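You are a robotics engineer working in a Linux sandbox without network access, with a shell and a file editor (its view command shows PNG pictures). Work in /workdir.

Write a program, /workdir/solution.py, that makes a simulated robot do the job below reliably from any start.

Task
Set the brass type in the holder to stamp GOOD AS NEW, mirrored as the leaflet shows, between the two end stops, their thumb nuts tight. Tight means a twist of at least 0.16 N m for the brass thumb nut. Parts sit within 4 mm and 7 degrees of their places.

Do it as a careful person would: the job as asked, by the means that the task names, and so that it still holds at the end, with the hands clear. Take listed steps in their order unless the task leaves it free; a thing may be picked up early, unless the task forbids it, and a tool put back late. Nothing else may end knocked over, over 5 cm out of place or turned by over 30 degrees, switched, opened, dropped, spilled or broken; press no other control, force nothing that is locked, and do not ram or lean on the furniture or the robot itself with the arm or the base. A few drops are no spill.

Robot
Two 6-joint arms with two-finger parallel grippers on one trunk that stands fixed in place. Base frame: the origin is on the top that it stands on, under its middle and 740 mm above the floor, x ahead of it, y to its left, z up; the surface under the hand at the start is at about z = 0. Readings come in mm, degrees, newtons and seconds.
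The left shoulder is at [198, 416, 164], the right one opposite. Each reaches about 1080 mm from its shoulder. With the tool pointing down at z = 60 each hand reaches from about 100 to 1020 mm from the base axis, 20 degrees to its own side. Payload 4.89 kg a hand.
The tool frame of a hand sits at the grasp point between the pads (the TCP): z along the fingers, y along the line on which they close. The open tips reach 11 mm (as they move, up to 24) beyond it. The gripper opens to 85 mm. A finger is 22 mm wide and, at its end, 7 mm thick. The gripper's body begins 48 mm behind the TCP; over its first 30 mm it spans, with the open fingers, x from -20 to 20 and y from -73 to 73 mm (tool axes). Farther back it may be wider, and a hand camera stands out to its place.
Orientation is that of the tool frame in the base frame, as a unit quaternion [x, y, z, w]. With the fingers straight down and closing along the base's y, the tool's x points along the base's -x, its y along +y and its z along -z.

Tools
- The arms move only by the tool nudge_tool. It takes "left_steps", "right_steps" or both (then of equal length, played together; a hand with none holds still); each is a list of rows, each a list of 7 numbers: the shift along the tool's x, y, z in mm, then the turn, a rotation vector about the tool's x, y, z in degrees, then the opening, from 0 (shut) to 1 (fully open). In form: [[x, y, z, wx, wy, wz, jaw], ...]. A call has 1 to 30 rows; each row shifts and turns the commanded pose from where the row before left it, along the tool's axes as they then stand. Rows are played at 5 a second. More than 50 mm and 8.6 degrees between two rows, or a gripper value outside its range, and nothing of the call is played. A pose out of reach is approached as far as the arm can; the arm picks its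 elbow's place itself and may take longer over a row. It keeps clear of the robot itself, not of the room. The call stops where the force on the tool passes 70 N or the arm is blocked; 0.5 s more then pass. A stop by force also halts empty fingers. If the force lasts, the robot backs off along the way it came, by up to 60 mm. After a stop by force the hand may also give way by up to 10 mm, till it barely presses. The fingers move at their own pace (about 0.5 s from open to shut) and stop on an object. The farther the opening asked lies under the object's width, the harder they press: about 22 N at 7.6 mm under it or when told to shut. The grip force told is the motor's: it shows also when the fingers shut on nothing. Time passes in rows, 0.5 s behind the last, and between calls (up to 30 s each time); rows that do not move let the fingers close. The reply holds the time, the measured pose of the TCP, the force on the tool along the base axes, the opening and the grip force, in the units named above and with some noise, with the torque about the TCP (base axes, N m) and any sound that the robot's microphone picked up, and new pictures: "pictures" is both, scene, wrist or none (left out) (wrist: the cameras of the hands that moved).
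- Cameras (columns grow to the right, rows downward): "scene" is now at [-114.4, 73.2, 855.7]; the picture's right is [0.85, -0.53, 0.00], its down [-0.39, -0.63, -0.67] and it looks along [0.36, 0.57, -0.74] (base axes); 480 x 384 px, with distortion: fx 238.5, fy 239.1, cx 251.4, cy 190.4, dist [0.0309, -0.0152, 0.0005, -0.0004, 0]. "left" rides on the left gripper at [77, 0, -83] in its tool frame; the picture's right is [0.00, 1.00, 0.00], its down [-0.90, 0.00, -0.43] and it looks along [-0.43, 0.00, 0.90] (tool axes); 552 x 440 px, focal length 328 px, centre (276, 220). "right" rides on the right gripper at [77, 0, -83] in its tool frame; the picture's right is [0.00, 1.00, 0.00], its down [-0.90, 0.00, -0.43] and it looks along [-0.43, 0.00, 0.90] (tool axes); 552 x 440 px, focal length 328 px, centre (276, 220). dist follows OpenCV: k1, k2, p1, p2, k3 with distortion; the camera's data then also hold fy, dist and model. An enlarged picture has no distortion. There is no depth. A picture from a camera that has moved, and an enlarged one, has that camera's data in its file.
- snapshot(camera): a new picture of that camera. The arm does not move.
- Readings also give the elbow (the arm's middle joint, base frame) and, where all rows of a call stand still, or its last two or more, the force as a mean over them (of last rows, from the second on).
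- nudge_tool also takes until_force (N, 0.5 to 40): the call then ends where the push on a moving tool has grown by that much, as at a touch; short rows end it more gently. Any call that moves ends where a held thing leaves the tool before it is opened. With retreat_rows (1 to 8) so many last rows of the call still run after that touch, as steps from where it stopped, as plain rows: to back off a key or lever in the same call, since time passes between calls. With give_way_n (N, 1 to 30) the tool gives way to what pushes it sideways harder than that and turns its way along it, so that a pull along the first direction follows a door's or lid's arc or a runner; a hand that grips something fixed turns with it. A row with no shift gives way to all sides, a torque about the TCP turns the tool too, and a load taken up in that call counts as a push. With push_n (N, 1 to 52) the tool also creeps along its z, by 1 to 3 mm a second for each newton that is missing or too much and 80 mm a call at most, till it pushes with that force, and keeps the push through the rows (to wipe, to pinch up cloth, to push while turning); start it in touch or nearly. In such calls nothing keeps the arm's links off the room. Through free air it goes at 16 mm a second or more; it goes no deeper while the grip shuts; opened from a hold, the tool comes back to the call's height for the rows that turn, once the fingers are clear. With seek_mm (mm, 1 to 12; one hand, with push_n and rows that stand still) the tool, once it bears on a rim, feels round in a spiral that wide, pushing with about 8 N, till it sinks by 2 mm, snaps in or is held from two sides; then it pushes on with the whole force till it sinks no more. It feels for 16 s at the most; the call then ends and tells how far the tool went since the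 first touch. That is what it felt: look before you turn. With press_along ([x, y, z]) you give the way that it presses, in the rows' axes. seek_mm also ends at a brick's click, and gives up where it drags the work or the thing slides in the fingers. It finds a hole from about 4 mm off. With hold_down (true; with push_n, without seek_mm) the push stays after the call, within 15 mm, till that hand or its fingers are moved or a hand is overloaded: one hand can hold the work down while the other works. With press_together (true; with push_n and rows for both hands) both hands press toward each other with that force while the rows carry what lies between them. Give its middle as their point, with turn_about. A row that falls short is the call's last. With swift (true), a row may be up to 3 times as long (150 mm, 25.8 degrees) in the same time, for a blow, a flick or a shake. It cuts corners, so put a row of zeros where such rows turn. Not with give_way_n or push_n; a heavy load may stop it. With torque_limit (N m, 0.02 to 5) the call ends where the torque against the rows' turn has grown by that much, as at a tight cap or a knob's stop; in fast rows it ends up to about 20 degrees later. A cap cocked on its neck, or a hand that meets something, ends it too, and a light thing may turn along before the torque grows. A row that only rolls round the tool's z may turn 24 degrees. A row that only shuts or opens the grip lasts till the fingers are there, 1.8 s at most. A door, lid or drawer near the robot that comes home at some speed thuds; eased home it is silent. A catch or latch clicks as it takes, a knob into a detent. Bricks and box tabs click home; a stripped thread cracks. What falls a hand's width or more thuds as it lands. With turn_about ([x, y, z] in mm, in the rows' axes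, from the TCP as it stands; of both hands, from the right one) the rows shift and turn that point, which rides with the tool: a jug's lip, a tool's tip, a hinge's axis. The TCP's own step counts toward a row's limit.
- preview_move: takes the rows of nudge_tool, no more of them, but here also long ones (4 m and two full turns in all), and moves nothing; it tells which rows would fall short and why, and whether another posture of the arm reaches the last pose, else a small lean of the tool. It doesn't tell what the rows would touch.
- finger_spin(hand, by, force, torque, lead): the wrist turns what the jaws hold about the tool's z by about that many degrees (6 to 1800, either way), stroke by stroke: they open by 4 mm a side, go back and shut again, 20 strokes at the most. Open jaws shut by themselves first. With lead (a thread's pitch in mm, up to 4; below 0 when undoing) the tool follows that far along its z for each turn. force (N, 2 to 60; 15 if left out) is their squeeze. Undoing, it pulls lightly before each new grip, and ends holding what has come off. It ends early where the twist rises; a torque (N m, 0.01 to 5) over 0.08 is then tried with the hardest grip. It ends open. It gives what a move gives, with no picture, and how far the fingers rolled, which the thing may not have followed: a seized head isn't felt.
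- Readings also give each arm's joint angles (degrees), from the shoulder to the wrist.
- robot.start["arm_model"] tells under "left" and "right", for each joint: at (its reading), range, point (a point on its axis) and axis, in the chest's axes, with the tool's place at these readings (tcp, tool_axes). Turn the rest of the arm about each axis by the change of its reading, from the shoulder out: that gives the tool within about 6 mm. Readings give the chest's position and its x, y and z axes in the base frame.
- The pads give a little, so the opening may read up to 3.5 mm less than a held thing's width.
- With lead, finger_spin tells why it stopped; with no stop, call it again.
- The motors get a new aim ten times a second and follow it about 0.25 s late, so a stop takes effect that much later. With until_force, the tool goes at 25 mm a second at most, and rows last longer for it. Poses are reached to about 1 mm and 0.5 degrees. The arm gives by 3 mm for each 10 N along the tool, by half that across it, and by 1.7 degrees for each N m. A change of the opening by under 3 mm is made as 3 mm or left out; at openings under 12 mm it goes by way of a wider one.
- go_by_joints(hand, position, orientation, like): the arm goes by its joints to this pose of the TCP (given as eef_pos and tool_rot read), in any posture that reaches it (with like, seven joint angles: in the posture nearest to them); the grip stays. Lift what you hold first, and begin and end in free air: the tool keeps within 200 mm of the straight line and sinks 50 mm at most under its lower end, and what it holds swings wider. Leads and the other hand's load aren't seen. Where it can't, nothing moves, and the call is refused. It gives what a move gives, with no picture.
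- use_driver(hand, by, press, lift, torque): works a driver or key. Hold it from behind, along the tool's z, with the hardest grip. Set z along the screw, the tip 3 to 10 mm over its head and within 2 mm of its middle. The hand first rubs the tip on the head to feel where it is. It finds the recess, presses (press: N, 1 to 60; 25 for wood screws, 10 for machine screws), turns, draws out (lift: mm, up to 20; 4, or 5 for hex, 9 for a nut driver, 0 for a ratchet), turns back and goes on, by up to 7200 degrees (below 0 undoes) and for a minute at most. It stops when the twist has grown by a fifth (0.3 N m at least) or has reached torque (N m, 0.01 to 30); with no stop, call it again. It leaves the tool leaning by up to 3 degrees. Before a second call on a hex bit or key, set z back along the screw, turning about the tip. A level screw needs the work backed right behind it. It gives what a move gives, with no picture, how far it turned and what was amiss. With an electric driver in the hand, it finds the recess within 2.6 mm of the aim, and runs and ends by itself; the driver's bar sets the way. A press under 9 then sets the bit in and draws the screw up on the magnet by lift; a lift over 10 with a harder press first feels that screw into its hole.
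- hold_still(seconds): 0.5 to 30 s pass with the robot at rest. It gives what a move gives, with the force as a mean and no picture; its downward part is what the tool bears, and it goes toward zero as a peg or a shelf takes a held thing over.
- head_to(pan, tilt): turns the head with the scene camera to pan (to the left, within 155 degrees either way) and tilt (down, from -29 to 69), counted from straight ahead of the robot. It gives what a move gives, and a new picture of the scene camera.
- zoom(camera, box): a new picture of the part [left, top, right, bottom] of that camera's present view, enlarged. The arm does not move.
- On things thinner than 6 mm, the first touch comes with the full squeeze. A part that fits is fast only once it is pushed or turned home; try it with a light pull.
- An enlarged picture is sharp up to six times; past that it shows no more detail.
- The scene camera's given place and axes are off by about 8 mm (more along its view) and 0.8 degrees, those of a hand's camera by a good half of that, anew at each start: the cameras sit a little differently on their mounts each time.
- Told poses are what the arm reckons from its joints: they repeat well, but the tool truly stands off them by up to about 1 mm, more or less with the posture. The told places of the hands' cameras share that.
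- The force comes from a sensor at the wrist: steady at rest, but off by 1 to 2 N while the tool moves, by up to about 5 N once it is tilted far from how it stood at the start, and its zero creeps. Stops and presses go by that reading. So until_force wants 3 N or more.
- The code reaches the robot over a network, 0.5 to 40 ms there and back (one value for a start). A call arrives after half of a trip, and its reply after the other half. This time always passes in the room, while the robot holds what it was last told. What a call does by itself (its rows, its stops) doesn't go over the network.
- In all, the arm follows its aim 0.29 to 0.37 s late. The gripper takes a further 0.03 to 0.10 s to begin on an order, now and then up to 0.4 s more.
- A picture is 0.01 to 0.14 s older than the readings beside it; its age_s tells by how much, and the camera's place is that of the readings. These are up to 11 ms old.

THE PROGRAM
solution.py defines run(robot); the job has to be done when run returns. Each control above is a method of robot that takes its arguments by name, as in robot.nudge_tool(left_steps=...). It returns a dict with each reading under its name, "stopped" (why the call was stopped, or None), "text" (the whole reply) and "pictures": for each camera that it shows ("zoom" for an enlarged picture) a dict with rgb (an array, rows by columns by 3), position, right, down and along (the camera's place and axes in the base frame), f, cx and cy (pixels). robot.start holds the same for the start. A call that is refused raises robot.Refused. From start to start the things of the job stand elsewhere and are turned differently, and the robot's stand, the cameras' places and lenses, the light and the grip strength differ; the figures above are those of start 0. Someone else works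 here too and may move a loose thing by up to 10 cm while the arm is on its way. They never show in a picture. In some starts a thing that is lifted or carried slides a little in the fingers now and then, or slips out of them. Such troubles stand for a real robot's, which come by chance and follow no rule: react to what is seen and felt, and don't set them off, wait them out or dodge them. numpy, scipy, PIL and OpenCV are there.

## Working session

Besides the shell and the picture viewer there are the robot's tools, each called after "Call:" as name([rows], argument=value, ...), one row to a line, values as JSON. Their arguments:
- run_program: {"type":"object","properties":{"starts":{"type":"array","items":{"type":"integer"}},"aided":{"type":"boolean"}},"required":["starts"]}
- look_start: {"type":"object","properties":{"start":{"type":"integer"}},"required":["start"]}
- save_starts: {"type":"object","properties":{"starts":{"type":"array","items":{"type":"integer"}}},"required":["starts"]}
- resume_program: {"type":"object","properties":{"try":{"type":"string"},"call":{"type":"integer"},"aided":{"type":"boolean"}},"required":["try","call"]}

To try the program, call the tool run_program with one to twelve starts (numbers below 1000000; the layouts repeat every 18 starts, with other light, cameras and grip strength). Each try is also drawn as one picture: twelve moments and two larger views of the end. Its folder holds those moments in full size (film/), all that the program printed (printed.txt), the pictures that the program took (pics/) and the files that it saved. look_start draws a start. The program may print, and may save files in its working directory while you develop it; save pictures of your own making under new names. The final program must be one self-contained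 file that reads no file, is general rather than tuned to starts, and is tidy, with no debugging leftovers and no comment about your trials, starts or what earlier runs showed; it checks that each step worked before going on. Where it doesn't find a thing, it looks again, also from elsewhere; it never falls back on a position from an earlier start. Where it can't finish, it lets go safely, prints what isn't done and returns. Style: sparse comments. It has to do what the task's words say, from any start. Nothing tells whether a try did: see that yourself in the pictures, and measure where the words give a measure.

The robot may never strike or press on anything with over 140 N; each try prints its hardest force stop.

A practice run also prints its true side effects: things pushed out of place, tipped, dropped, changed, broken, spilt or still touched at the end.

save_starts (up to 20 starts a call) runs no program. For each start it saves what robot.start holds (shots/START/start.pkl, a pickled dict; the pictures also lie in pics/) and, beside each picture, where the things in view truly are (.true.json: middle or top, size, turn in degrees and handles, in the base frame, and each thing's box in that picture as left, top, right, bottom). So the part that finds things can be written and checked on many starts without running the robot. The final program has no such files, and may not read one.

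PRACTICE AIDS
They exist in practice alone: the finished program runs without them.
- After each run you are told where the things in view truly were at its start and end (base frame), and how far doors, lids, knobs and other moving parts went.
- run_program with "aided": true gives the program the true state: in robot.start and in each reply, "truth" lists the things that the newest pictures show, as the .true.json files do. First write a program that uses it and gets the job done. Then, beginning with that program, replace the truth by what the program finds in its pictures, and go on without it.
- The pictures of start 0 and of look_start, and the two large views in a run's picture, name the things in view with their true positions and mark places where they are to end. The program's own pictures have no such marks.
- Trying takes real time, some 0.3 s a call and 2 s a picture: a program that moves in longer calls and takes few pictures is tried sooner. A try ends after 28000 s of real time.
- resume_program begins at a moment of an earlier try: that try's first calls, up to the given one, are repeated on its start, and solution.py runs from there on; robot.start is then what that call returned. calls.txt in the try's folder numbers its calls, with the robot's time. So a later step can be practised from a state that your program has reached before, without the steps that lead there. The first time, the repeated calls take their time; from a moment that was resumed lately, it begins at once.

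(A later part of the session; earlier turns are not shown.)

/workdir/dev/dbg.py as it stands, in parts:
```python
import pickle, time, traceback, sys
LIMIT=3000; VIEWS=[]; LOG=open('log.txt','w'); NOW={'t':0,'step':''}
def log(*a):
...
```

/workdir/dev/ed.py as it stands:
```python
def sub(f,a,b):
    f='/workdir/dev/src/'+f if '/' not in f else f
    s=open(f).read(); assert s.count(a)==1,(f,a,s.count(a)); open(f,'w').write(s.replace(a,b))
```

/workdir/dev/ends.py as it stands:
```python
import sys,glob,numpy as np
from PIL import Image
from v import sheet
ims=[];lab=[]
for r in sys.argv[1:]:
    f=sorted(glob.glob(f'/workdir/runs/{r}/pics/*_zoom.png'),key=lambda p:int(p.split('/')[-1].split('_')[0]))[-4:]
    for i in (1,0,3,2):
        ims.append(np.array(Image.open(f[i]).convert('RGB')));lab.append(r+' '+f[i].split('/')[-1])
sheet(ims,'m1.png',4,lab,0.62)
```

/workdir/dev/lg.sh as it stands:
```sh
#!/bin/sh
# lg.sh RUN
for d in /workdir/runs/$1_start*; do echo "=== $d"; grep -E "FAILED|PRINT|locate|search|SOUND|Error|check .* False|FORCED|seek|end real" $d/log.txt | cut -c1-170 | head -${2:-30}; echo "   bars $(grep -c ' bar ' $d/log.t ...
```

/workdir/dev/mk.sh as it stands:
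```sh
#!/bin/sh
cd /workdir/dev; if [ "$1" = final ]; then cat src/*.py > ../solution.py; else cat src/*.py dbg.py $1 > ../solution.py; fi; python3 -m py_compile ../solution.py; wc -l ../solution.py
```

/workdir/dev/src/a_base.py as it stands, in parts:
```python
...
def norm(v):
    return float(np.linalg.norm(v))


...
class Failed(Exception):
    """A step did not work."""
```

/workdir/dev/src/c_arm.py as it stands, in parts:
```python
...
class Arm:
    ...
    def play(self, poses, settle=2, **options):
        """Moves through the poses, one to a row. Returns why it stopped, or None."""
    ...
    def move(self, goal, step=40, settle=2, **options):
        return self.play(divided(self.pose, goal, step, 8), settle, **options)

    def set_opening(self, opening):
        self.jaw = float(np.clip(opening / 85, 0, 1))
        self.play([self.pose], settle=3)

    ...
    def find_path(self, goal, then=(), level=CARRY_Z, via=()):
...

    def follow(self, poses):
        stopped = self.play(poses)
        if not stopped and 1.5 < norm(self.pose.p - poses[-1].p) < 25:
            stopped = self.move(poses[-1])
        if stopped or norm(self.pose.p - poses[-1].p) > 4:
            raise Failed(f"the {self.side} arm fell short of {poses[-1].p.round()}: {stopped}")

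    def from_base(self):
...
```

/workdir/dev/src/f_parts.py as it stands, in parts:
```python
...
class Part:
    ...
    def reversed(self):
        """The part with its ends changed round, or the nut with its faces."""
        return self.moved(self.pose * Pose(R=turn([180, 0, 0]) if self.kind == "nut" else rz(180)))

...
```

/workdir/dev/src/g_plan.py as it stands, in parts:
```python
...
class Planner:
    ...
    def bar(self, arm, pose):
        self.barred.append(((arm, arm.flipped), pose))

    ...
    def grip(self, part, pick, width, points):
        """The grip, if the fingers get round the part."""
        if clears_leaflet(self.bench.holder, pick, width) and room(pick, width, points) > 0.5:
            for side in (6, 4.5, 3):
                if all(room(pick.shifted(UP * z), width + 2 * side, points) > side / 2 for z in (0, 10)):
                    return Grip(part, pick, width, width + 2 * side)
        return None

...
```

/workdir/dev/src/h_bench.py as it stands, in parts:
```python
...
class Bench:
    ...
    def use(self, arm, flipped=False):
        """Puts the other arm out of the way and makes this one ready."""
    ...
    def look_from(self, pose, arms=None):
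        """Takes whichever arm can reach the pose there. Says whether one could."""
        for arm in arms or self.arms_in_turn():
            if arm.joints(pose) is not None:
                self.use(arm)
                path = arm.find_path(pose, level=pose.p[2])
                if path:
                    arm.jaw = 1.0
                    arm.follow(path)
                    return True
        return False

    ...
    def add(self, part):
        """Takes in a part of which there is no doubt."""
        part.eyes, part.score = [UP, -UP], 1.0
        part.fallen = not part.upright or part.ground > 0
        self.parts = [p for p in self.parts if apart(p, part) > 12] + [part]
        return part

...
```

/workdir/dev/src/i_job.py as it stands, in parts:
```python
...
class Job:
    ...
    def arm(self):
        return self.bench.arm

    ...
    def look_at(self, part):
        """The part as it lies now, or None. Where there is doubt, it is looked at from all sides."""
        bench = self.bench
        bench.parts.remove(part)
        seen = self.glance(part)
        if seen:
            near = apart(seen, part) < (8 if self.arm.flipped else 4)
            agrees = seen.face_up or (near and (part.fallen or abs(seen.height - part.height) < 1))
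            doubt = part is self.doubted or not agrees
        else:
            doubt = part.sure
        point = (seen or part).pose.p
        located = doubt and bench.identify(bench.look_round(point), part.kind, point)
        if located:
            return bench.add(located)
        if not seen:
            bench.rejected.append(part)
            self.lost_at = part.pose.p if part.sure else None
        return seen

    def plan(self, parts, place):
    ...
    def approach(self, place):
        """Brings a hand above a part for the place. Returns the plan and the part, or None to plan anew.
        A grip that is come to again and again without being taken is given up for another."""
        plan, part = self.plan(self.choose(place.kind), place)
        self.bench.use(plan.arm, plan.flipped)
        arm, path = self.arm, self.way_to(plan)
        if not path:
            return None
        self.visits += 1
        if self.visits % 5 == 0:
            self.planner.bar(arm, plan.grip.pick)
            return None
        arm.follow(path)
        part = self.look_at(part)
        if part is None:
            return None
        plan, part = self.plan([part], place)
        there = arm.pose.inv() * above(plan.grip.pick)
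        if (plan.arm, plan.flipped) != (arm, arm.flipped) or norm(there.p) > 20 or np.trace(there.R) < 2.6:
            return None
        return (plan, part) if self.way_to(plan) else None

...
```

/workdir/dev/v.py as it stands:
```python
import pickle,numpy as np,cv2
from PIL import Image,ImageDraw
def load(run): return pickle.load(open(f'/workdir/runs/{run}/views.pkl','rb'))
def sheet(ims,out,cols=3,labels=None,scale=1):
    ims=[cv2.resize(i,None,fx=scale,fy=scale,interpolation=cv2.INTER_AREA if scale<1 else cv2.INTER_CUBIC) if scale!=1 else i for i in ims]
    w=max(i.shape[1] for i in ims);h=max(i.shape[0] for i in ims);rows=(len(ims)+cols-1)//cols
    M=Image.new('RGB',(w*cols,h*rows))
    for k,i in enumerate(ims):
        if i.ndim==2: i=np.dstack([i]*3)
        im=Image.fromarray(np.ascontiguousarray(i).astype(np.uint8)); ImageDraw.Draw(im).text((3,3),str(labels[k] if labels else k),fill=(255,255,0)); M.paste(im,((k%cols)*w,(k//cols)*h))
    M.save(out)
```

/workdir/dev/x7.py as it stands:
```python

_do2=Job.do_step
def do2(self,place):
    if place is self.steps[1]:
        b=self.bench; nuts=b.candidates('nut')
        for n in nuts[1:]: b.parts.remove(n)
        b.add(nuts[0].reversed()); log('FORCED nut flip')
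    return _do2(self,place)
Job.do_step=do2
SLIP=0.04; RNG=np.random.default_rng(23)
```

```bash
cd /workdir/dev; python3 - <<'E'
from ed import sub
sub('h_bench.py','''                self.use(arm)
                path = arm.find_path(pose, level=pose.p[2])
                if path:
                    arm.jaw = 1.0
                    arm.follow(path)
                    return True
''','''                self.use(arm)
                if arm.width < 80:
                    arm.set_opening(85)
                path = arm.find_path(pose, level=pose.p[2])
                if path and arm.arrives(path):
                    return True
''')
sub('c_arm.py','''    def follow(self, poses):
        stopped = self.play(poses)
        if not stopped and 1.5 < norm(self.pose.p - poses[-1].p) < 25:
            stopped = self.move(poses[-1])
        if stopped or norm(self.pose.p - poses[-1].p) > 4:
            raise Failed(f"the {self.side} arm fell short of {poses[-1].p.round()}: {stopped}")
''','''    def arrives(self, poses):
        stopped = self.play(poses)
        if not stopped and 1.5 < norm(self.pose.p - poses[-1].p) < 25:
            stopped = self.move(poses[-1])
        return not stopped and norm(self.pose.p - poses[-1].p) < 4

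    def follow(self, poses):
        if not self.arrives(poses):
            raise Failed(f"the {self.side} arm fell short of {poses[-1].p.round()}")
''')
sub('i_job.py','''        if self.visits % 5 == 0:
            self.planner.bar(arm, plan.grip.pick)
            return None
        arm.follow(path)
''','''        if self.visits % 5 == 0 or not arm.arrives(path):
            self.planner.bar(arm, plan.grip.pick)
            return None
''')
E
sed -n '/== step 1nut/,/== step 2G/p' ../runs/037_start142/log.txt | cut -c1-170; sed -n '/== step 7A/,/== step 8S/p' ../runs/037_start139/log.txt | cut -c1-170;  ./mk.sh
```

```text
 167 == step 1nut
 168 plan left F (367.8,507.7,26.8|168,0.0) 35.3 -> (259.9,466.8,59.8|-90,0.0) 
 172 look v51 nut(367.8,507.7,5.5|78 h11 s1.00) -> nut(366.7,508.4,6.4|30 h11 s0.87)
 172 plan left F (366.7,508.4,26.8|180,0.0) 35.3 -> (259.9,466.8,59.8|-90,0.0) 
 178 took v52 23.2 [ 0.3 -0.  21.5] s0.88 [ 0.2 -0.4  0.4]
 194 held [ 0.7  0.  20.5] s0.93 [ 0.4  0.  -1.  -0.  -0.2 -0. ]
 194 holder v53 [258.9 600.6   0. ] 0.1 share 0.91 [-0.2  0.5 -0.5  0. ]
 196 bar left (259.2,468.1,65.0|-90,0.2)
 196 FAILED lower the left arm does not reach the place of the nut
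 196 PRINT the left arm does not reach the place of the nut
 207 released (339.6,625.6,26.8|-90,0.2)
 208 plan left F (366.1,567.4,26.8|90,0.0) 35.3 -> (259.9,466.8,59.8|90,0.0) 
 217 look v55 nut(366.1,567.4,6.5|60 h11 s0.86) -> nut(366.4,567.1,6.8|-30 h11 s0.95)
 217 plan left F (366.4,567.1,26.8|90,0.0) 35.3 -> (259.9,466.8,59.8|90,0.0) 
 223 took v56 23.2 [ 0.2 -0.  21.4] s0.98 [-0.2  0.2  0.4]
 228 held [ 0.3 -0.  20.4] s0.90 [ 0.1 -0.  -1.   0.  -0.5 -0. ]
 228 holder v57 [258.8 599.9   0. ] 0.1 share 1.00 [-0.1 -0.6 -0.3 -0. ]
 233 lower 1.1 [0.1 0.8 1.1] [0.3 0.1 0.2]
 472 STOP the twist at the wrist rose to the torque asked for
 478 check v58 True nut(259.0,467.2,39.3|0 h11 s0.90) [-0.   0.6  0.8  0.   0.  -0. ]
 478 == step 2G
 424 == step 7A
 424 plan right  (197.7,402.3,44.3|-83,0.0) 33.0 -> (259.7,107.9,58.3|-90,0.0) 
 424 bar right (197.7,402.3,44.3|-83,0.0)
 424 plan right  (197.7,402.3,44.3|97,0.0) 33.0 -> (259.7,107.9,58.3|90,0.0) 
 424 bar right (197.7,402.3,44.3|97,0.0)
 424 plan right  (198.2,398.4,47.3|7,0.0) 29.0 -> (414.7,125.6,38.9|270,-0.0) DETOUR
 430 look v62 A(198.2,398.4,19.8|7 h23 s0.86) -> A(197.0,399.0,20.1|6 h23 s0.92)
 430 plan right  (197.0,399.0,47.5|6,0.0) 29.0 -> (414.7,125.6,38.9|270,-0.0) DETOUR
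 433 bar right (197.0,399.1,47.5|6,0.0)
 433 FAILED take the fingers do not get round the A
 433 PRINT the fingers do not get round the A
 435 plan right  (197.9,390.1,44.8|96,20.0) 33.0 -> (414.7,134.6,36.2|270,20.0) DETOUR
 467 locate v65-68 [197.1 398.8  19.6] A(197.3,399.1,20.7|6 h23 s0.78) tilt 0
 467 locate v65-68 [197.3 399.1  20.7] space(197.7,401.4,7.1|-261 h27 s0.23) tilt 101
 467 locate v65-68 [197.3 399.1  20.7] nut(196.8,397.0,8.5|-146 h25 s0.24) tilt 63
 467 look v68 A(197.0,399.0,20.1|6 h23 s0.92) -> A(197.3,399.1,20.7|6 h23 s1.00)
 467 plan right  (198.1,390.2,45.4|96,20.0) 33.0 -> (414.7,134.6,36.2|270,20.1) DETOUR
 467 plan right  (198.1,390.2,45.4|96,20.0) 33.0 -> (414.7,134.6,36.2|270,20.1) DETOUR
 497 look v69 A(197.3,399.1,20.7|6 h23 s1.00) -> A(197.2,398.8,20.6|7 h23 s1.00)
 497 plan right  (198.1,389.8,45.3|97,20.0) 33.0 -> (414.7,134.6,36.2|270,20.1) DETOUR
 503 took v70 20.8 [-0.2 -0.  25.9] s0.98 [-0.1 -0.2 -0.4]
 519 released (414.3,135.1,36.5|-90,20.0)
 520 plan right  (414.2,122.3,36.3|-90,0.0) 33.0 -> (259.7,107.9,58.3|90,0.0) 
 522 look v72 A(414.2,126.3,11.5|-180 h23 s1.00) -> A(414.2,126.7,11.2|-180 h23 s0.90)
 522 plan right  (414.2,122.7,36.3|-90,0.0) 33.0 -> (259.7,107.9,58.3|90,0.0) 
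 527 took v73 20.8 [-4.2  0.  24.4] s0.80 [ 0.  -0.2  0.1]
 536 held [-3.9  0.  24.2] s0.69 [ 0.3  0.  -0.2  0.   0.1 -0. ]
 536 holder v74 [258.9 100.7   0. ] 0.0 share 1.00 [-0.3 -0.   0.4 -0. ]
 543 lower 0.3 [-0.3  0.4  0.3] [-0.7  0.   1.5]
 547 released (258.7,108.1,58.7|90,-0.2)
 549 check v75 True A(258.9,103.8,33.2|0 h23 s0.78) [-0.1 -0.3 -0.3  0.  -0.   0.2]
 549 == step 8S
2199 ../solution.py
```

Call:
run_program(starts=[145,146,147,148,149,150,157])

```text
start 145: the program ran to its end; ended at 931 s after 534 calls; force stops 0; side effects: none; picture: runs/040_start145/film.png
truly, at the start (base frame, mm): letter o type middle [193.0, -152.0, 20.0], turned -84.0 degrees; letter d type middle [260.0, -105.0, 20.0], turned -66.0 degrees; blank type space middle [154.0, 228.0, 10.0], turned 149.0 degrees; letter s type middle [301.0, -140.0, 20.0], turned -84.0 degrees; blank type space middle [131.0, 123.0, 10.0], turned -108.0 degrees; letter e type middle [247.0, -146.0, 20.0], turned -84.0 degrees; black end stop middle [453.0, -13.0, 6.0], turned 9.0 degrees; black end stop middle [401.0, 225.0, 6.0], turned 116.0 degrees; brass thumb nut middle [448.0, 104.0, 6.0], turned -82.0 degrees; brass thumb nut middle [391.0, 74.0, 6.0], turned 97.0 degrees; brown leather sample middle [339.0, 787.0, 19.0], turned -90.0 degrees; black leather sample middle [322.0, 705.0, 19.0], turned -90.0 degrees; letter l type middle [348.0, -80.0, 20.0], turned -84.0 degrees; dark heel lift middle [369.0, -244.0, 5.0], turned -80.0 degrees; black rubber heel tip middle [459.0, -329.0, 5.0], turned -90.0 degrees; grey leather sample middle [175.0, 787.0, 19.0], turned -90.0 degrees
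truly, at the end (base frame, mm): letter g type middle [309.0, 65.0, 34.0], turned -90.0 degrees; letter o type middle [309.0, 104.0, 34.0], turned -90.0 degrees; letter o type middle [309.0, 84.0, 34.0], turned 90.0 degrees; letter d type middle [309.0, 124.0, 34.0], turned -90.0 degrees; letter a type middle [309.0, 153.0, 34.0], turned -90.0 degrees; letter s type middle [309.0, 169.0, 34.0], turned -90.0 degrees; blank type space middle [309.0, 139.0, 32.0], turned -90.0 degrees; letter n type middle [309.0, 196.0, 34.0], turned -90.0 degrees; letter e type middle [309.0, 211.0, 34.0], turned -90.0 degrees; letter w type middle [310.0, 231.0, 34.0], turned -90.0 degrees; black end stop middle [309.0, 29.0, 27.0], turned -90.0 degrees; black end stop middle [310.0, 271.0, 27.0], turned 90.0 degrees; brass thumb nut middle [309.0, 17.0, 38.0], turned -31.0 degrees; brass thumb nut middle [309.0, 283.0, 38.0], turned 164.0 degrees; letter l type middle [348.0, -80.0, 20.0], turned -84.0 degrees; type board middle [271.0, -116.0, 6.0], turned -84.0 degrees

start 146: the program ran to its end; ended at 1156 s after 737 calls; force stops 0; side effects: none; picture: runs/040_start146/film.png
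truly, at the start (base frame, mm): letter g type middle [275.0, 330.0, 20.0], turned -87.0 degrees; letter o type middle [187.0, -163.0, 20.0], turned -36.0 degrees; letter o type middle [326.0, 387.0, 20.0], turned -87.0 degrees; letter d type middle [250.0, -105.0, 20.0], turned -99.0 degrees; blank type space middle [410.0, 131.0, 10.0], turned 6.0 degrees; letter s type middle [295.0, -167.0, 20.0], turned -99.0 degrees; blank type space middle [396.0, 43.0, 10.0], turned -168.0 degrees; letter n type middle [221.0, 327.0, 20.0], turned -87.0 degrees; letter e type middle [241.0, -158.0, 20.0], turned -99.0 degrees; letter w type middle [272.0, 384.0, 20.0], turned -87.0 degrees; black end stop middle [358.0, -17.0, 6.0], turned 18.0 degrees; black end stop middle [397.0, 227.0, 6.0], turned 66.0 degrees; brass thumb nut middle [346.0, 58.0, 6.0], turned 28.0 degrees; brass thumb nut middle [332.0, 152.0, 6.0], turned -83.0 degrees; leaflet middle [583.0, 100.0, 133.0], turned -90.0 degrees; letter l type middle [356.0, -121.0, 20.0], turned -99.0 degrees
truly, at the end (base frame, mm): letter g type middle [259.0, 14.0, 34.0], turned -90.0 degrees; letter o type middle [259.0, 34.0, 34.0], turned -90.0 degrees; letter o type middle [259.0, 54.0, 34.0], turned 90.0 degrees; letter d type middle [259.0, 73.0, 34.0], turned -90.0 degrees; blank type space middle [259.0, 131.0, 32.0], turned 90.0 degrees; letter a type middle [259.0, 102.0, 34.0], turned -90.0 degrees; letter s type middle [259.0, 118.0, 34.0], turned -90.0 degrees; blank type space middle [259.0, 88.0, 32.0], turned 90.0 degrees; letter n type middle [259.0, 145.0, 34.0], turned -90.0 degrees; letter e type middle [259.0, 160.0, 34.0], turned -90.0 degrees; letter w type middle [259.0, 180.0, 34.0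], turned -90.0 degrees; black end stop middle [259.0, -20.0, 28.0], turned -90.0 degrees; black end stop middle [259.0, 220.0, 28.0], turned 90.0 degrees; brass thumb nut middle [259.0, -33.0, 38.0], turned -131.0 degrees; brass thumb nut middle [259.0, 233.0, 38.0], turned -34.0 degrees; letter l type middle [356.0, -121.0, 20.0], turned -99.0 degrees

start 147: the program ran to its end; ended at 1034 s after 513 calls; force stops 0; side effects: none; picture: runs/040_start147/film.png
truly, at the start (base frame, mm): letter o type middle [147.0, -181.0, 20.0], turned -95.0 degrees; letter d type middle [206.0, -132.0, 20.0], turned -95.0 degrees; blank type space middle [462.0, 66.0, 10.0], turned -164.0 degrees; letter s type middle [255.0, -190.0, 20.0], turned -95.0 degrees; blank type space middle [164.0, 112.0, 10.0], turned -31.0 degrees; letter e type middle [201.0, -185.0, 20.0], turned -95.0 degrees; black end stop middle [416.0, -3.0, 6.0], turned -111.0 degrees; black end stop middle [379.0, 224.0, 6.0], turned 75.0 degrees; brass thumb nut middle [398.0, 78.0, 6.0], turned -88.0 degrees; brass thumb nut middle [360.0, 136.0, 6.0], turned -117.0 degrees; brown leather sample middle [289.0, 737.0, 19.0], turned -90.0 degrees; black leather sample middle [272.0, 655.0, 19.0], turned -90.0 degrees; leaflet middle [585.0, 121.0, 133.0], turned -90.0 degrees; crack filler jar middle [619.0, 700.0, 30.0], turned -64.0 degrees; sample board middle [204.0, 655.0, 8.0], turned -90.0 degrees; letter l type middle [313.0, -141.0, 20.0], turned -95.0 degrees
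truly, at the end (base frame, mm): letter g type middle [259.0, 14.0, 34.0], turned -90.0 degrees; letter o type middle [259.0, 34.0, 34.0], turned -90.0 degrees; letter o type middle [259.0, 54.0, 34.0], turned -90.0 degrees; letter d type middle [259.0, 74.0, 34.0], turned -90.0 degrees; blank type space middle [259.0, 89.0, 32.0], turned -90.0 degrees; letter a type middle [259.0, 103.0, 34.0], turned -90.0 degrees; letter s type middle [259.0, 119.0, 34.0], turned -90.0 degrees; blank type space middle [259.0, 132.0, 32.0], turned 90.0 degrees; letter n type middle [259.0, 146.0, 34.0], turned -90.0 degrees; letter e type middle [259.0, 161.0, 34.0], turned -90.0 degrees; letter w type middle [259.0, 181.0, 34.0], turned -90.0 degrees; black end stop middle [259.0, -20.0, 28.0], turned -90.0 degrees; black end stop middle [259.0, 220.0, 28.0], turned 90.0 degrees; brass thumb nut middle [259.0, 233.0, 38.0], turned -36.0 degrees; brass thumb nut middle [259.0, -33.0, 38.0], turned -45.0 degrees; letter l type middle [313.0, -141.0, 20.0], turned -95.0 degrees

start 148: the program ran to its end; ended at 973 s after 583 calls; force stops 0; side effects: none; picture: runs/040_start148/film.png
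truly, at the start (base frame, mm): letter g type middle [245.0, 352.0, 20.0], turned -124.0 degrees; letter o type middle [210.0, -161.0, 20.0], turned 130.0 degrees; letter d type middle [254.0, -95.0, 20.0], turned -87.0 degrees; blank type space middle [434.0, 493.0, 10.0], turned 160.0 degrees; letter s type middle [311.0, -147.0, 20.0], turned -87.0 degrees; blank type space middle [201.0, 67.0, 10.0], turned -31.0 degrees; letter n type middle [200.0, 368.0, 20.0], turned -88.0 degrees; letter e type middle [257.0, -149.0, 20.0], turned -87.0 degrees; black end stop middle [416.0, 25.0, 6.0], turned -88.0 degrees; black end stop middle [390.0, 283.0, 6.0], turned 138.0 degrees; brass thumb nut middle [399.0, 120.0, 6.0], turned -21.0 degrees; brass thumb nut middle [405.0, 221.0, 6.0], turned 14.0 degrees; brown leather sample middle [339.0, 787.0, 19.0], turned -90.0 degrees; black leather sample middle [322.0, 705.0, 19.0], turned -90.0 degrees; grey leather sample middle [175.0, 787.0, 19.0], turned -90.0 degrees; sample board middle [254.0, 705.0, 8.0], turned -90.0 degrees
truly, at the end (base frame, mm): letter g type middle [309.0, 64.0, 34.0], turned -90.0 degrees; letter o type middle [309.0, 104.0, 34.0], turned -90.0 degrees; letter o type middle [309.0, 84.0, 34.0], turned -90.0 degrees; letter d type middle [309.0, 123.0, 34.0], turned -90.0 degrees; blank type space middle [309.0, 182.0, 32.0], turned 90.0 degrees; letter a type middle [309.0, 153.0, 34.0], turned -90.0 degrees; letter s type middle [309.0, 169.0, 34.0], turned -90.0 degrees; blank type space middle [309.0, 138.0, 32.0], turned 90.0 degrees; letter n type middle [309.0, 196.0, 34.0], turned -90.0 degrees; letter e type middle [309.0, 211.0, 34.0], turned -90.0 degrees; letter w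 type middle [309.0, 231.0, 34.0], turned -90.0 degrees; black end stop middle [309.0, 30.0, 27.0], turned -90.0 degrees; black end stop middle [309.0, 270.0, 27.0], turned 90.0 degrees; brass thumb nut middle [309.0, 283.0, 38.0], turned 28.0 degrees; brass thumb nut middle [309.0, 17.0, 38.0], turned 80.0 degrees; letter l type middle [362.0, -90.0, 20.0], turned -87.0 degrees

start 149: the program ran to its end; ended at 792 s after 480 calls; force stops 0; side effects: none; picture: runs/040_start149/film.png
truly, at the start (base frame, mm): letter g type middle [324.0, 355.0, 20.0], turned -92.0 degrees; letter o type middle [281.0, -210.0, 20.0], turned -88.0 degrees; letter o type middle [374.0, 392.0, 20.0], turned -88.0 degrees; letter d type middle [333.0, -153.0, 20.0], turned -88.0 degrees; blank type space middle [124.0, 250.0, 10.0], turned -112.0 degrees; letter s type middle [389.0, -205.0, 20.0], turned -88.0 degrees; blank type space middle [148.0, -160.0, 10.0], turned 100.0 degrees; letter n type middle [268.0, 334.0, 20.0], turned -88.0 degrees; letter e type middle [335.0, -207.0, 20.0], turned -88.0 degrees; letter w type middle [320.0, 390.0, 20.0], turned -88.0 degrees; black end stop middle [432.0, 1.0, 6.0], turned -120.0 degrees; black end stop middle [450.0, 200.0, 6.0], turned 105.0 degrees; brass thumb nut middle [433.0, 73.0, 6.0], turned -87.0 degrees; brass thumb nut middle [396.0, 183.0, 6.0], turned -50.0 degrees; leaflet middle [596.0, 126.0, 133.0], turned -88.0 degrees; letter l type middle [441.0, -149.0, 20.0], turned -88.0 degrees
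truly, at the end (base frame, mm): letter g type middle [309.0, 15.0, 34.0], turned -90.0 degrees; letter o type middle [309.0, 34.0, 34.0], turned -90.0 degrees; letter o type middle [309.0, 54.0, 34.0], turned 90.0 degrees; letter d type middle [309.0, 73.0, 34.0], turned -90.0 degrees; blank type space middle [309.0, 132.0, 32.0], turned -90.0 degrees; letter a type middle [309.0, 103.0, 34.0], turned -90.0 degrees; letter s type middle [309.0, 119.0, 34.0], turned -90.0 degrees; blank type space middle [309.0, 88.0, 32.0], turned 90.0 degrees; letter n type middle [309.0, 146.0, 34.0], turned -90.0 degrees; letter e type middle [309.0, 161.0, 34.0], turned -90.0 degrees; letter w type middle [309.0, 181.0, 34.0], turned -90.0 degrees; black end stop middle [309.0, -20.0, 27.0], turned -90.0 degrees; black end stop middle [309.0, 220.0, 28.0], turned 90.0 degrees; brass thumb nut middle [309.0, 233.0, 38.0], turned -32.0 degrees; brass thumb nut middle [309.0, -33.0, 38.0], turned 30.0 degrees; letter l type middle [441.0, -149.0, 20.0], turned -88.0 degrees

start 150: the program ran to its end; ended at 919 s after 555 calls; force stops 0; side effects: none; picture: runs/040_start150/film.png
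truly, at the start (base frame, mm): letter g type middle [271.0, 383.0, 20.0], turned -87.0 degrees; letter o type middle [318.0, -125.0, 20.0], turned -93.0 degrees; letter o type middle [322.0, 440.0, 20.0], turned -87.0 degrees; letter d type middle [391.0, -59.0, 20.0], turned 164.0 degrees; letter s type middle [412.0, -133.0, 20.0], turned -120.0 degrees; blank type space middle [495.0, 296.0, 10.0], turned -128.0 degrees; letter n type middle [235.0, 395.0, 20.0], turned 160.0 degrees; letter e type middle [372.0, -128.0, 20.0], turned -93.0 degrees; letter w type middle [284.0, 454.0, 20.0], turned -88.0 degrees; black end stop middle [485.0, 54.0, 6.0], turned -153.0 degrees; black end stop middle [445.0, 226.0, 6.0], turned 92.0 degrees; brass thumb nut middle [459.0, 119.0, 6.0], turned -63.0 degrees; brass thumb nut middle [457.0, 166.0, 6.0], turned 129.0 degrees; letter l type middle [482.0, -80.0, 20.0], turned -93.0 degrees; type board middle [400.0, -102.0, 6.0], turned -93.0 degrees; dark heel lift middle [369.0, -244.0, 5.0], turned -80.0 degrees
truly, at the end (base frame, mm): letter g type middle [309.0, 64.0, 34.0], turned -90.0 degrees; letter o type middle [309.0, 83.0, 34.0], turned -90.0 degrees; letter o type middle [309.0, 103.0, 34.0], turned 90.0 degrees; letter d type middle [309.0, 123.0, 34.0], turned -90.0 degrees; blank type space middle [309.0, 181.0, 32.0], turned 90.0 degrees; letter a type middle [309.0, 153.0, 34.0], turned -90.0 degrees; letter s type middle [309.0, 168.0, 34.0], turned -90.0 degrees; blank type space middle [309.0, 138.0, 32.0], turned -90.0 degrees; letter n type middle [309.0, 196.0, 34.0], turned -90.0 degrees; letter e type middle [309.0, 211.0, 34.0], turned -90.0 degrees; letter w type middle [309.0,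 231.0, 34.0], turned -90.0 degrees; black end stop middle [309.0, 29.0, 27.0], turned -90.0 degrees; black end stop middle [309.0, 270.0, 28.0], turned 90.0 degrees; brass thumb nut middle [309.0, 283.0, 38.0], turned -20.0 degrees; brass thumb nut middle [309.0, 17.0, 38.0], turned -151.0 degrees; letter m type middle [321.0, -71.0, 20.0], turned -93.0 degrees

start 157: the program ran to its end; ended at 1014 s after 664 calls; force stops 0; side effects: none; picture: runs/040_start157/film.png
truly, at the start (base frame, mm): letter g type middle [268.0, 343.0, 20.0], turned -1.0 degrees; letter o type middle [224.0, -176.0, 20.0], turned -99.0 degrees; letter o type middle [303.0, 394.0, 20.0], turned 29.0 degrees; letter d type middle [287.0, -131.0, 20.0], turned -99.0 degrees; letter a type middle [197.0, 399.0, 20.0], turned -84.0 degrees; letter s type middle [331.0, -193.0, 20.0], turned -99.0 degrees; blank type space middle [210.0, -281.0, 20.0], turned 50.0 degrees; letter n type middle [221.0, 342.0, 20.0], turned -93.0 degrees; letter e type middle [278.0, -184.0, 20.0], turned -99.0 degrees; letter w type middle [251.0, 405.0, 20.0], turned -84.0 degrees; black end stop middle [341.0, 8.0, 6.0], turned 176.0 degrees; black end stop middle [422.0, 172.0, 6.0], turned -176.0 degrees; brass thumb nut middle [331.0, 171.0, 6.0], turned -68.0 degrees; brass thumb nut middle [369.0, 91.0, 6.0], turned -8.0 degrees; leaflet middle [576.0, 69.0, 133.0], turned -88.0 degrees; letter l type middle [393.0, -149.0, 20.0], turned -99.0 degrees
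truly, at the end (base frame, mm): letter g type middle [259.0, 14.0, 34.0], turned -90.0 degrees; letter o type middle [259.0, 34.0, 34.0], turned -90.0 degrees; letter o type middle [259.0, 54.0, 34.0], turned 90.0 degrees; letter d type middle [259.0, 73.0, 34.0], turned -90.0 degrees; blank type space middle [259.0, 88.0, 32.0], turned 90.0 degrees; letter a type middle [259.0, 103.0, 34.0], turned -90.0 degrees; letter s type middle [259.0, 118.0, 34.0], turned -90.0 degrees; blank type space middle [259.0, 131.0, 32.0], turned -90.0 degrees; letter n type middle [259.0, 145.0, 34.0], turned -90.0 degrees; letter e type middle [260.0, 161.0, 34.0], turned -90.0 degrees; letter w type middle [259.0, 181.0, 34.0], turned -90.0 degrees; black end stop middle [259.0, -21.0, 27.0], turned -90.0 degrees; black end stop middle [259.0, 221.0, 28.0], turned 90.0 degrees; brass thumb nut middle [259.0, -33.0, 38.0], turned 12.0 degrees; brass thumb nut middle [259.0, 233.0, 38.0], turned 43.0 degrees; letter m type middle [233.0, -122.0, 20.0], turned -99.0 degrees
```

```bash
cd /workdir/dev; ./lg.sh 040; python3 ends.py 040_start145; sed -n '/== step 9space/,/== step 10N/p' ../runs/040_start157/log.txt | cut -c1-170 | grep -v survey
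```

```text
=== /workdir/runs/040_start145
 570 locate v77-80 [154.  228.7   9.1] space(153.9,228.1,10.3|59 h19 s0.79) tilt 1
 570 locate v77-80 [153.9 228.1  10.3] nut(154.0,228.2,9.7|-210 h23 s0.31) tilt 89
 762 seek [309.6 284.   65.8]
 930 end real 935.0 109
   bars 0 detours 4
=== /workdir/runs/040_start146
 115 PRINT the nut slipped out of the fingers
 125 search nut [345.8  57.6  70.9] -> nut(384.4,127.9,5.7|-12 h11 s1.00)
 154 PRINT the nut does not take the thread this way up
 189 locate v55-58 [339.3  99.8   5.9] nut(339.0,99.9,6.2|-164 h11 s0.83) tilt 1
 189 locate v55-58 [339.   99.9   6.2] space(337.6,100.1,6.4|-193 h18 s0.25) tilt 93
 224 PRINT the nut does not take the thread this way up
 253 locate v64-67 [339.2  74.6   5.8] nut(339.3,74.7,6.3|-248 h11 s0.82) tilt 0
 253 locate v64-67 [339.3  74.7   6.3] space(339.2,75.7,7.4|-154 h20 s0.26) tilt 108
 289 PRINT the nut does not take the thread this way up
 329 locate v73-76 [339.7  49.3   6. ] nut(339.7,49.6,6.2|39 h11 s0.77) tilt 1
 329 locate v73-76 [339.7  49.6   6.2] space(339.4,49.0,6.7|-245 h20 s0.24) tilt 73
 354 PRINT the nut slipped out of the fingers
 365 search nut [281.   -5.5  71.5] -> nut(332.9,152.0,5.7|-12 h11 s1.00)
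 782 check v122 False space(260.4,131.5,31.6|0 h19 s0.15) [ 1.4 -0.   0.1  0.   0.   0.1]
 844 PRINT the E slipped out of the fingers
 881 locate v141-144 [ 240.9 -154.7   19.8] E(240.6,-154.5,20.2|-20 h23 s0.80) tilt 0
 881 locate v141-144 [ 240.6 -154.5   20.2] space(240.7,-154.5,16.9|-30 h19 s0.34) tilt 179
 881 locate v141-144 [ 240.6 -154.5   20.2] nut(240.5,-152.7,9.1|5 h25 s0.22) tilt 61
 881 search E [ 241.2 -158.5   67.4] -> E(240.6,-154.5,20.2|-20 h23 s1.00)
1156 end real 1206.1 167
   bars 0 detours 5
=== /workdir/runs/040_start147
1034 end real 1070.1 103
   bars 4 detours 4
=== /workdir/runs/040_start148
 374 PRINT the O slipped out of the fingers
 384 search O [ 209.7 -160.8   68.9] -> O(206.0,-150.7,19.6|-123 h23 s1.00)
 496 PRINT the A slipped out of the fingers
 506 search A [265.  153.6  67.5] -> A(254.0,155.0,11.5|52 h23 s1.00)
 691 PRINT the W slipped out of the fingers
 715 search W [252.7 424.   66.1] -> W(258.3,419.0,19.4|-6 h23 s1.00)
 972 end real 1002.0 130
   bars 0 detours 0
=== /workdir/runs/040_start149
 791 end real 825.3 100
   bars 0 detours 0
=== /workdir/runs/040_start150
 754 seek [309.2 282.3  65.7]
 918 end real 940.8 110
   bars 3 detours 9
=== /workdir/runs/040_start157
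 134 seek [258.7 -33.2  65.9]
 416 FAILED take the space has been moved
 416 PRINT the space has been moved
 447 locate v64-67 [350.  262.9   8.8] space(350.9,322.9,45.6|-256 h27 s0.04) tilt 75
 479 search space [350.  262.9   8.8] -> space(426.0,245.2,9.2|49 h19 s1.00)
 650 locate v92-94 [ 209.6 -278.8   10.7] space(209.2,-281.3,19.5|-220 h19 s0.91) tilt 179
 650 locate v92-94 [ 209.2 -281.3   19.5] nut(210.4,-281.1,22.1|68 h24 s0.34) tilt 87
1014 end real 1034.6 126
   bars 13 detours 9
 609 == step 9space
 609 plan left  (209.4,-280.0,36.3|50,0.0) 33.0 -> (259.1,138.1,58.3|90,0.0) 
 615 parked right
 626 bar left (209.4,-280.0,36.3|50,0.0)
 626 plan left  (201.0,-289.9,36.3|230,0.0) 33.0 -> (259.1,138.1,58.3|90,0.0) 
 626 bar left (201.0,-289.9,36.3|230,0.0)
 626 plan left  (209.4,-280.0,36.3|230,0.0) 33.0 -> (259.1,138.1,58.3|270,0.0) 
 626 bar left (209.4,-280.0,36.3|230,0.0)
 626 plan left  (201.0,-289.9,36.3|50,0.0) 33.0 -> (259.1,138.1,58.3|270,0.0) 
 626 bar left (201.0,-289.9,36.3|50,0.0)
 626 plan left  (205.2,-284.9,37.2|140,0.0) 24.0 -> (339.1,149.4,37.0|270,0.0) DETOUR
 627 bar left (205.2,-284.9,37.2|140,0.0)
 627 plan left  (205.2,-284.9,37.2|-40,-0.0) 24.0 -> (339.1,149.4,37.0|270,-0.0) DETOUR
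 627 bar left (205.2,-284.9,37.2|-40,-0.0)
 627 plan left  (200.5,-290.5,29.7|50,20.0) 27.0 -> (339.1,156.7,29.5|270,20.0) DETOUR
 627 bar left (200.5,-290.5,29.7|50,20.0)
 627 plan left  (210.1,-279.1,30.6|230,20.0) 33.0 -> (339.1,157.0,30.4|270,20.0) DETOUR
 650 locate v92-94 [ 209.6 -278.8   10.7] space(209.2,-281.3,19.5|-220 h19 s0.91) tilt 179
 650 locate v92-94 [ 209.2 -281.3   19.5] nut(210.4,-281.1,22.1|68 h24 s0.34) tilt 87
 650 look v94 space(205.2,-284.9,9.7|-40 h19 s0.81) -> space(209.2,-281.3,19.5|-220 h19 s1.00)
 650 plan left  (214.2,-275.5,40.4|230,20.0) 33.0 -> (339.1,156.7,30.6|270,19.1) DETOUR
 650 plan left  (214.2,-275.5,40.4|230,20.0) 33.0 -> (339.1,156.7,30.6|270,19.1) DETOUR
 663 look v95 space(209.2,-281.3,19.5|-220 h19 s1.00) -> space(209.2,-280.9,19.3|-220 h19 s1.00)
 663 plan left  (214.2,-275.1,40.3|230,20.0) 33.0 -> (339.1,156.7,30.6|270,19.1) DETOUR
 668 took v96 20.8 [ 0.2  0.  22. ] s0.87 [ 0.4  0.  -0.2]
 680 released (339.3,156.7,29.9|270,19.1)
 682 plan left  (339.3,142.8,36.3|-90,0.0) 33.0 -> (259.1,138.1,58.3|90,0.0) 
 684 look v98 space(339.3,149.3,9.5|-180 h19 s1.00) -> space(339.2,149.5,9.2|0 h19 s0.89)
 684 plan left  (339.3,143.0,36.3|-90,0.0) 33.0 -> (259.1,138.1,58.3|90,0.0) 
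 689 took v99 20.8 [-6.7 -0.  26.4] s0.93 [ 0.1  0.2 -0.2]
 698 held [-7.2 -0.  27.4] s0.42 [  0.2  -0.    0.    0.  -12.7  -0. ]
 698 holder v100 [259.2  99.8   0. ] 0.0 share 0.97 [ 0.1 -0.   0.1 -0. ]
 706 lower -1.0 [ 0.2 -0.1 -1. ] [-0.3 -0.1  1. ]
 709 released (259.5,139.9,58.8|90,-0.3)
 711 check v101 True space(259.6,132.5,31.0|0 h19 s0.75) [ 0.4  0.5 -0.5 -0.   0.   0.4]
 711 == step 10N
```

View /workdir/dev/m1.png

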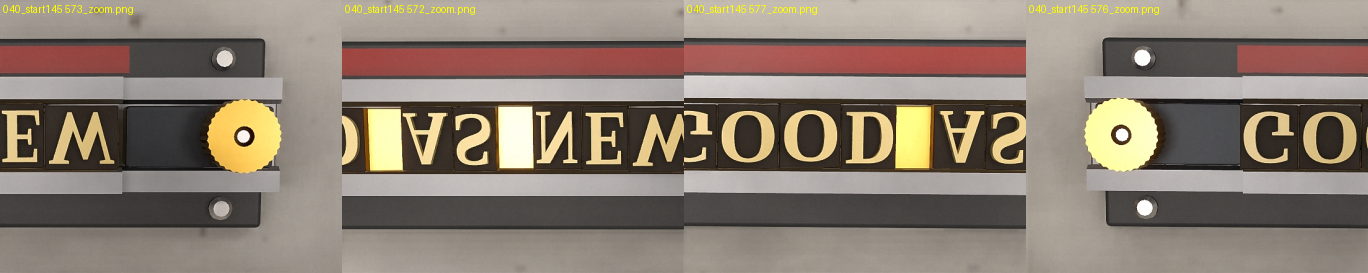

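```bash
cd /workdir/dev; sed -n '/== step 1nut/,/== step 2G/p' ../runs/040_start146/log.txt | cut -c1-170 | grep -v survey;  sed -n '/== step 14nut/,$p' ../runs/040_start146/log.txt | cut -c1-170 | grep -v survey | head -20
```

```text
 102 == step 1nut
 104 plan left  (346.4,57.6,26.8|186,0.0) 35.3 -> (259.2,-33.9,59.8|270,0.0) 
 108 look v40 nut(346.4,57.6,5.3|36 h11 s0.95) -> nut(345.9,57.3,6.7|-258 h11 s0.87)
 108 plan left  (345.9,57.3,26.8|192,0.0) 35.3 -> (259.2,-33.9,59.8|270,0.0) 
 114 took v41 23.2 [-0.1  0.  21. ] s0.87 [0.5 0.2 0.5]
 115 STOP stopped in row 4 (left hand): the held thing left the tool; the commanded pose is now the measured one
 115 PRINT the nut slipped out of the fingers
 125 search nut [345.8  57.6  70.9] -> nut(384.4,127.9,5.7|-12 h11 s1.00)
 125 plan left  (384.4,127.9,26.8|168,0.0) 35.3 -> (259.2,-33.9,59.8|270,0.0) 
 132 look v50 nut(384.4,127.9,5.7|-12 h11 s1.00) -> nut(384.0,128.0,6.7|-210 h11 s0.87)
 132 plan left  (384.0,128.0,26.8|180,0.0) 35.3 -> (259.2,-33.9,59.8|270,0.0) 
 138 took v51 22.3 [ 0.3 -0.  21.5] s0.90 [ 0.2 -0.2  0.6]
 144 held [ 0.8  0.  19.9] s0.99 [ 0.5  0.  -1.6  0.  -0.6 -0. ]
 144 holder v52 [259.4  99.9   0. ] 0.1 share 0.94 [-0.2  0.4  0.2  0.1]
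 151 lower -4.0 [ 0.2 -0.3 -4. ] [-0.6  0.   0.4]
 154 PRINT the nut does not take the thread this way up
 164 released (339.4,100.1,27.1|270,0.6)
 166 plan left  (330.5,104.2,27.4|150,-25.0) 35.3 -> (339.3,69.1,26.3|270,55.0) DETOUR
 189 locate v55-58 [339.3  99.8   5.9] nut(339.0,99.9,6.2|-164 h11 s0.83) tilt 1
 189 locate v55-58 [339.   99.9   6.2] space(337.6,100.1,6.4|-193 h18 s0.25) tilt 93
 189 look v58 nut(339.4,99.1,5.5|-180 h11 s1.00) -> nut(339.0,99.9,6.2|-164 h11 s1.00)
 189 plan left  (339.0,99.9,26.8|166,0.0) 35.3 -> (259.2,-33.9,59.8|270,0.0) 
 189 plan left  (339.0,99.9,26.8|166,0.0) 35.3 -> (259.2,-33.9,59.8|270,0.0) 
 204 look v59 nut(339.0,99.9,6.2|-164 h11 s1.00) -> nut(338.8,100.0,6.9|-90 h11 s0.86)
 204 plan left  (338.8,100.0,26.8|180,0.0) 35.3 -> (259.2,-33.9,59.8|270,0.0) 
 210 took v60 23.2 [ 0.5 -0.  21.7] s0.91 [ 0.3 -0.2  0.4]
 215 held [ 1.  0. 20.] s0.99 [ 0.5  0.  -1.7 -0.  -0.5 -0. ]
 215 holder v61 [259.2  99.8   0. ] 0.1 share 0.97 [-0.1 -0.   0.2 -0. ]
 221 lower -3.4 [-0.6 -0.3 -3.4] [ 1.6 -2.4  0.9]
 224 PRINT the nut does not take the thread this way up
 234 released (339.6,75.3,27.1|-90,0.7)
 236 plan left  (344.6,65.3,27.4|-60,-25.0) 35.3 -> (339.3,4.5,26.3|90,55.0) DETOUR
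 253 locate v64-67 [339.2  74.6   5.8] nut(339.3,74.7,6.3|-248 h11 s0.82) tilt 0
 253 locate v64-67 [339.3  74.7   6.3] space(339.2,75.7,7.4|-154 h20 s0.26) tilt 108
 253 look v67 nut(339.5,74.1,5.5|-180 h11 s1.00) -> nut(339.3,74.7,6.3|-248 h11 s1.00)
 253 plan left  (339.3,74.7,26.8|172,0.0) 35.3 -> (259.2,-33.9,59.8|270,0.0) 
 253 plan left  (339.3,74.7,26.8|172,0.0) 35.3 -> (259.2,-33.9,59.8|270,0.0) 
 268 look v68 nut(339.3,74.7,6.3|-248 h11 s1.00) -> nut(339.0,74.7,6.8|48 h11 s0.90)
 268 plan left  (339.0,74.7,26.8|168,0.0) 35.3 -> (259.2,-33.9,59.8|270,0.0) 
 273 took v69 23.2 [ 0.5 -0.  21.1] s0.92 [ 0.3 -0.   0.6]
 279 held [ 0.9 -0.  19.6] s0.99 [ 0.4 -0.  -1.5 -0.  -0.9 -0. ]
 279 holder v70 [259.3  99.8   0. ] 0.1 share 0.94 [ 0.1 -0.   0.3 -0. ]
 285 lower -4.2 [-0.3 -0.2 -4.2] [-0.9  0.1  0.4]
 289 PRINT the nut does not take the thread this way up
 299 released (339.8,50.2,26.6|270,1.0)
 300 plan left  (339.8,59.2,27.4|90,-25.0) 35.3 -> (179.3,79.6,26.3|90,55.0) DETOUR
 329 locate v73-76 [339.7  49.3   6. ] nut(339.7,49.6,6.2|39 h11 s0.77) tilt 1
 329 locate v73-76 [339.7  49.6   6.2] space(339.4,49.0,6.7|-245 h20 s0.24) tilt 73
 329 look v76 nut(339.8,49.0,5.5|-180 h11 s1.00) -> nut(339.7,49.6,6.2|39 h11 s1.00)
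 329 plan left  (339.7,49.6,26.8|189,0.0) 35.3 -> (259.2,-33.9,59.8|270,0.0) 
 329 plan left  (339.7,49.6,26.8|189,0.0) 35.3 -> (259.2,-33.9,59.8|270,0.0) 
 344 look v77 nut(339.7,49.6,6.2|39 h11 s1.00) -> nut(339.1,49.7,7.2|39 h11 s0.88)
 344 plan left  (339.1,49.7,26.8|189,0.0) 35.3 -> (259.2,-33.9,59.8|270,0.0) 
 350 took v78 23.2 [ 0.7  0.  21.8] s0.91 [0.8 0.1 0.5]
 354 STOP stopped in row 9 (left hand): the held thing left the tool; the commanded pose is now the measured one
 354 PRINT the nut slipped out of the fingers
 365 search nut [281.   -5.5  71.5] -> nut(332.9,152.0,5.7|-12 h11 s1.00)
 365 plan left  (473.8,-23.8,26.8|180,0.0) 35.3 -> (259.2,-33.9,59.8|270,0.0) 
 372 look v87 nut(473.8,-23.8,5.8|30 h11 s0.90) -> nut(473.4,-23.8,7.4|30 h11 s0.89)
 372 plan left  (473.4,-23.8,26.8|180,0.0) 35.3 -> (259.2,-33.9,59.8|270,0.0) 
 378 took v88 23.2 [ 0.3 -0.  21.5] s0.92 [0.4 0.3 0.5]
 383 held [ 0.9 -0.1 19.8] s1.00 [ 0.6 -0.1 -1.7 -0.  -0.7 -0. ]
 383 holder v89 [259.6  99.8   0. ] 0.0 share 0.96 [ 0.3  0.   0.2 -0. ]
 388 lower 1.8 [-0.  -0.4  1.8] [-1.1 -0.2  0.9]
 528 STOP the twist at the wrist rose to the torque asked for
 535 check v90 True nut(259.5,-33.8,39.6|0 h11 s0.81) [-0.3 -0.3  1.1 -0.   0.  -0. ]
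 535 == step 2G
 967 == step 14nut
 969 plan right  (332.3,151.3,26.8|198,0.0) 35.3 -> (259.3,232.7,59.8|270,0.0) 
 972 look v157 nut(332.3,151.3,5.8|-12 h11 s0.92) -> nut(332.1,151.6,6.9|-12 h11 s0.95)
 972 plan right  (332.1,151.6,26.8|198,0.0) 35.3 -> (259.3,232.7,59.8|270,0.0) 
 978 took v158 22.8 [ 0.7 -0.  21.2] s0.97 [0.1 0.2 0.5]
 983 held [ 0.9  0.  20. ] s0.58 [ 0.2  0.  -1.2  0.  -0.3  0. ]
 983 holder v159 [259.1 100.1   0. ] -0.0 share 1.00 [ 0.  -0.2 -0.2 -0. ]
 988 lower 1.5 [-0.3 -0.5  1.5] [0.6 0.3 1.4]
1142 STOP the twist at the wrist rose to the torque asked for
1146 check v160 True nut(259.1,233.0,39.5|-0 h11 s0.83) [-0.1 -0.4  1.  -0.   0.  -0. ]
1152 holder v161 [259.  100.1   0. ] -0.0 share 1.00 [-0.1 -0.   0.1  0. ]
1152 check v161 True A(258.9,101.9,33.4|0 h23 s1.01) [-0.1 -1.6 -0.1  0.  -0.   0. ]
1152 check v161 True S(258.9,117.5,33.6|0 h23 s0.98) [-0.2 -1.7  0.1  0.   0.   0. ]
1152 check v161 True N(259.0,144.5,33.4|-0 h23 s0.97) [-0.  -1.9 -0.1  0.   0.  -0.1]
1152 check v161 True E(258.7,160.0,33.6|1 h23 s0.94) [-0.3 -2.1  0.1 -0.  -0.   0.7]
1152 holder v162 [259.   99.6   0. ] -0.0 share 1.00 [ 0.  -0.5 -0.  -0. ]
1152 check v162 True W(258.9,179.6,33.4|-0 h23 s1.04) [-0.1 -1.6 -0.1  0.  -0.  -0.1]
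1152 check v162 True nut(259.0,232.8,38.8|-0 h11 s0.63) [-0.  -0.2  0.3 -0.  -0.  -0. ]
1154 holder v163 [259.   99.7   0. ] 0.0 share 1.00 [ 0.   0.1 -0.1  0. ]
1154 check v163 True G(259.2,14.2,33.4|-1 h23 s1.05) [ 0.1 -0.1 -0.1  0.   0.  -0.5]
```

```bash
cd /workdir/dev; python3 - <<'E'
from ed import sub
sub('i_job.py','''        if located:
            return bench.add(located)
''','''        if located:
            other_way_up = part.kind == "nut" and located.pose.R[:, 2] @ part.pose.R[:, 2] < -0.5
            return bench.add(located.reversed() if other_way_up else located)
''')
E
sed -i 's/default_rng(23)/default_rng(31)/' x7.py; sed -i 's/^LIMIT=3000/LIMIT=3000/' dbg.py; ./mk.sh x7.py
```

```text
2210 ../solution.py
```

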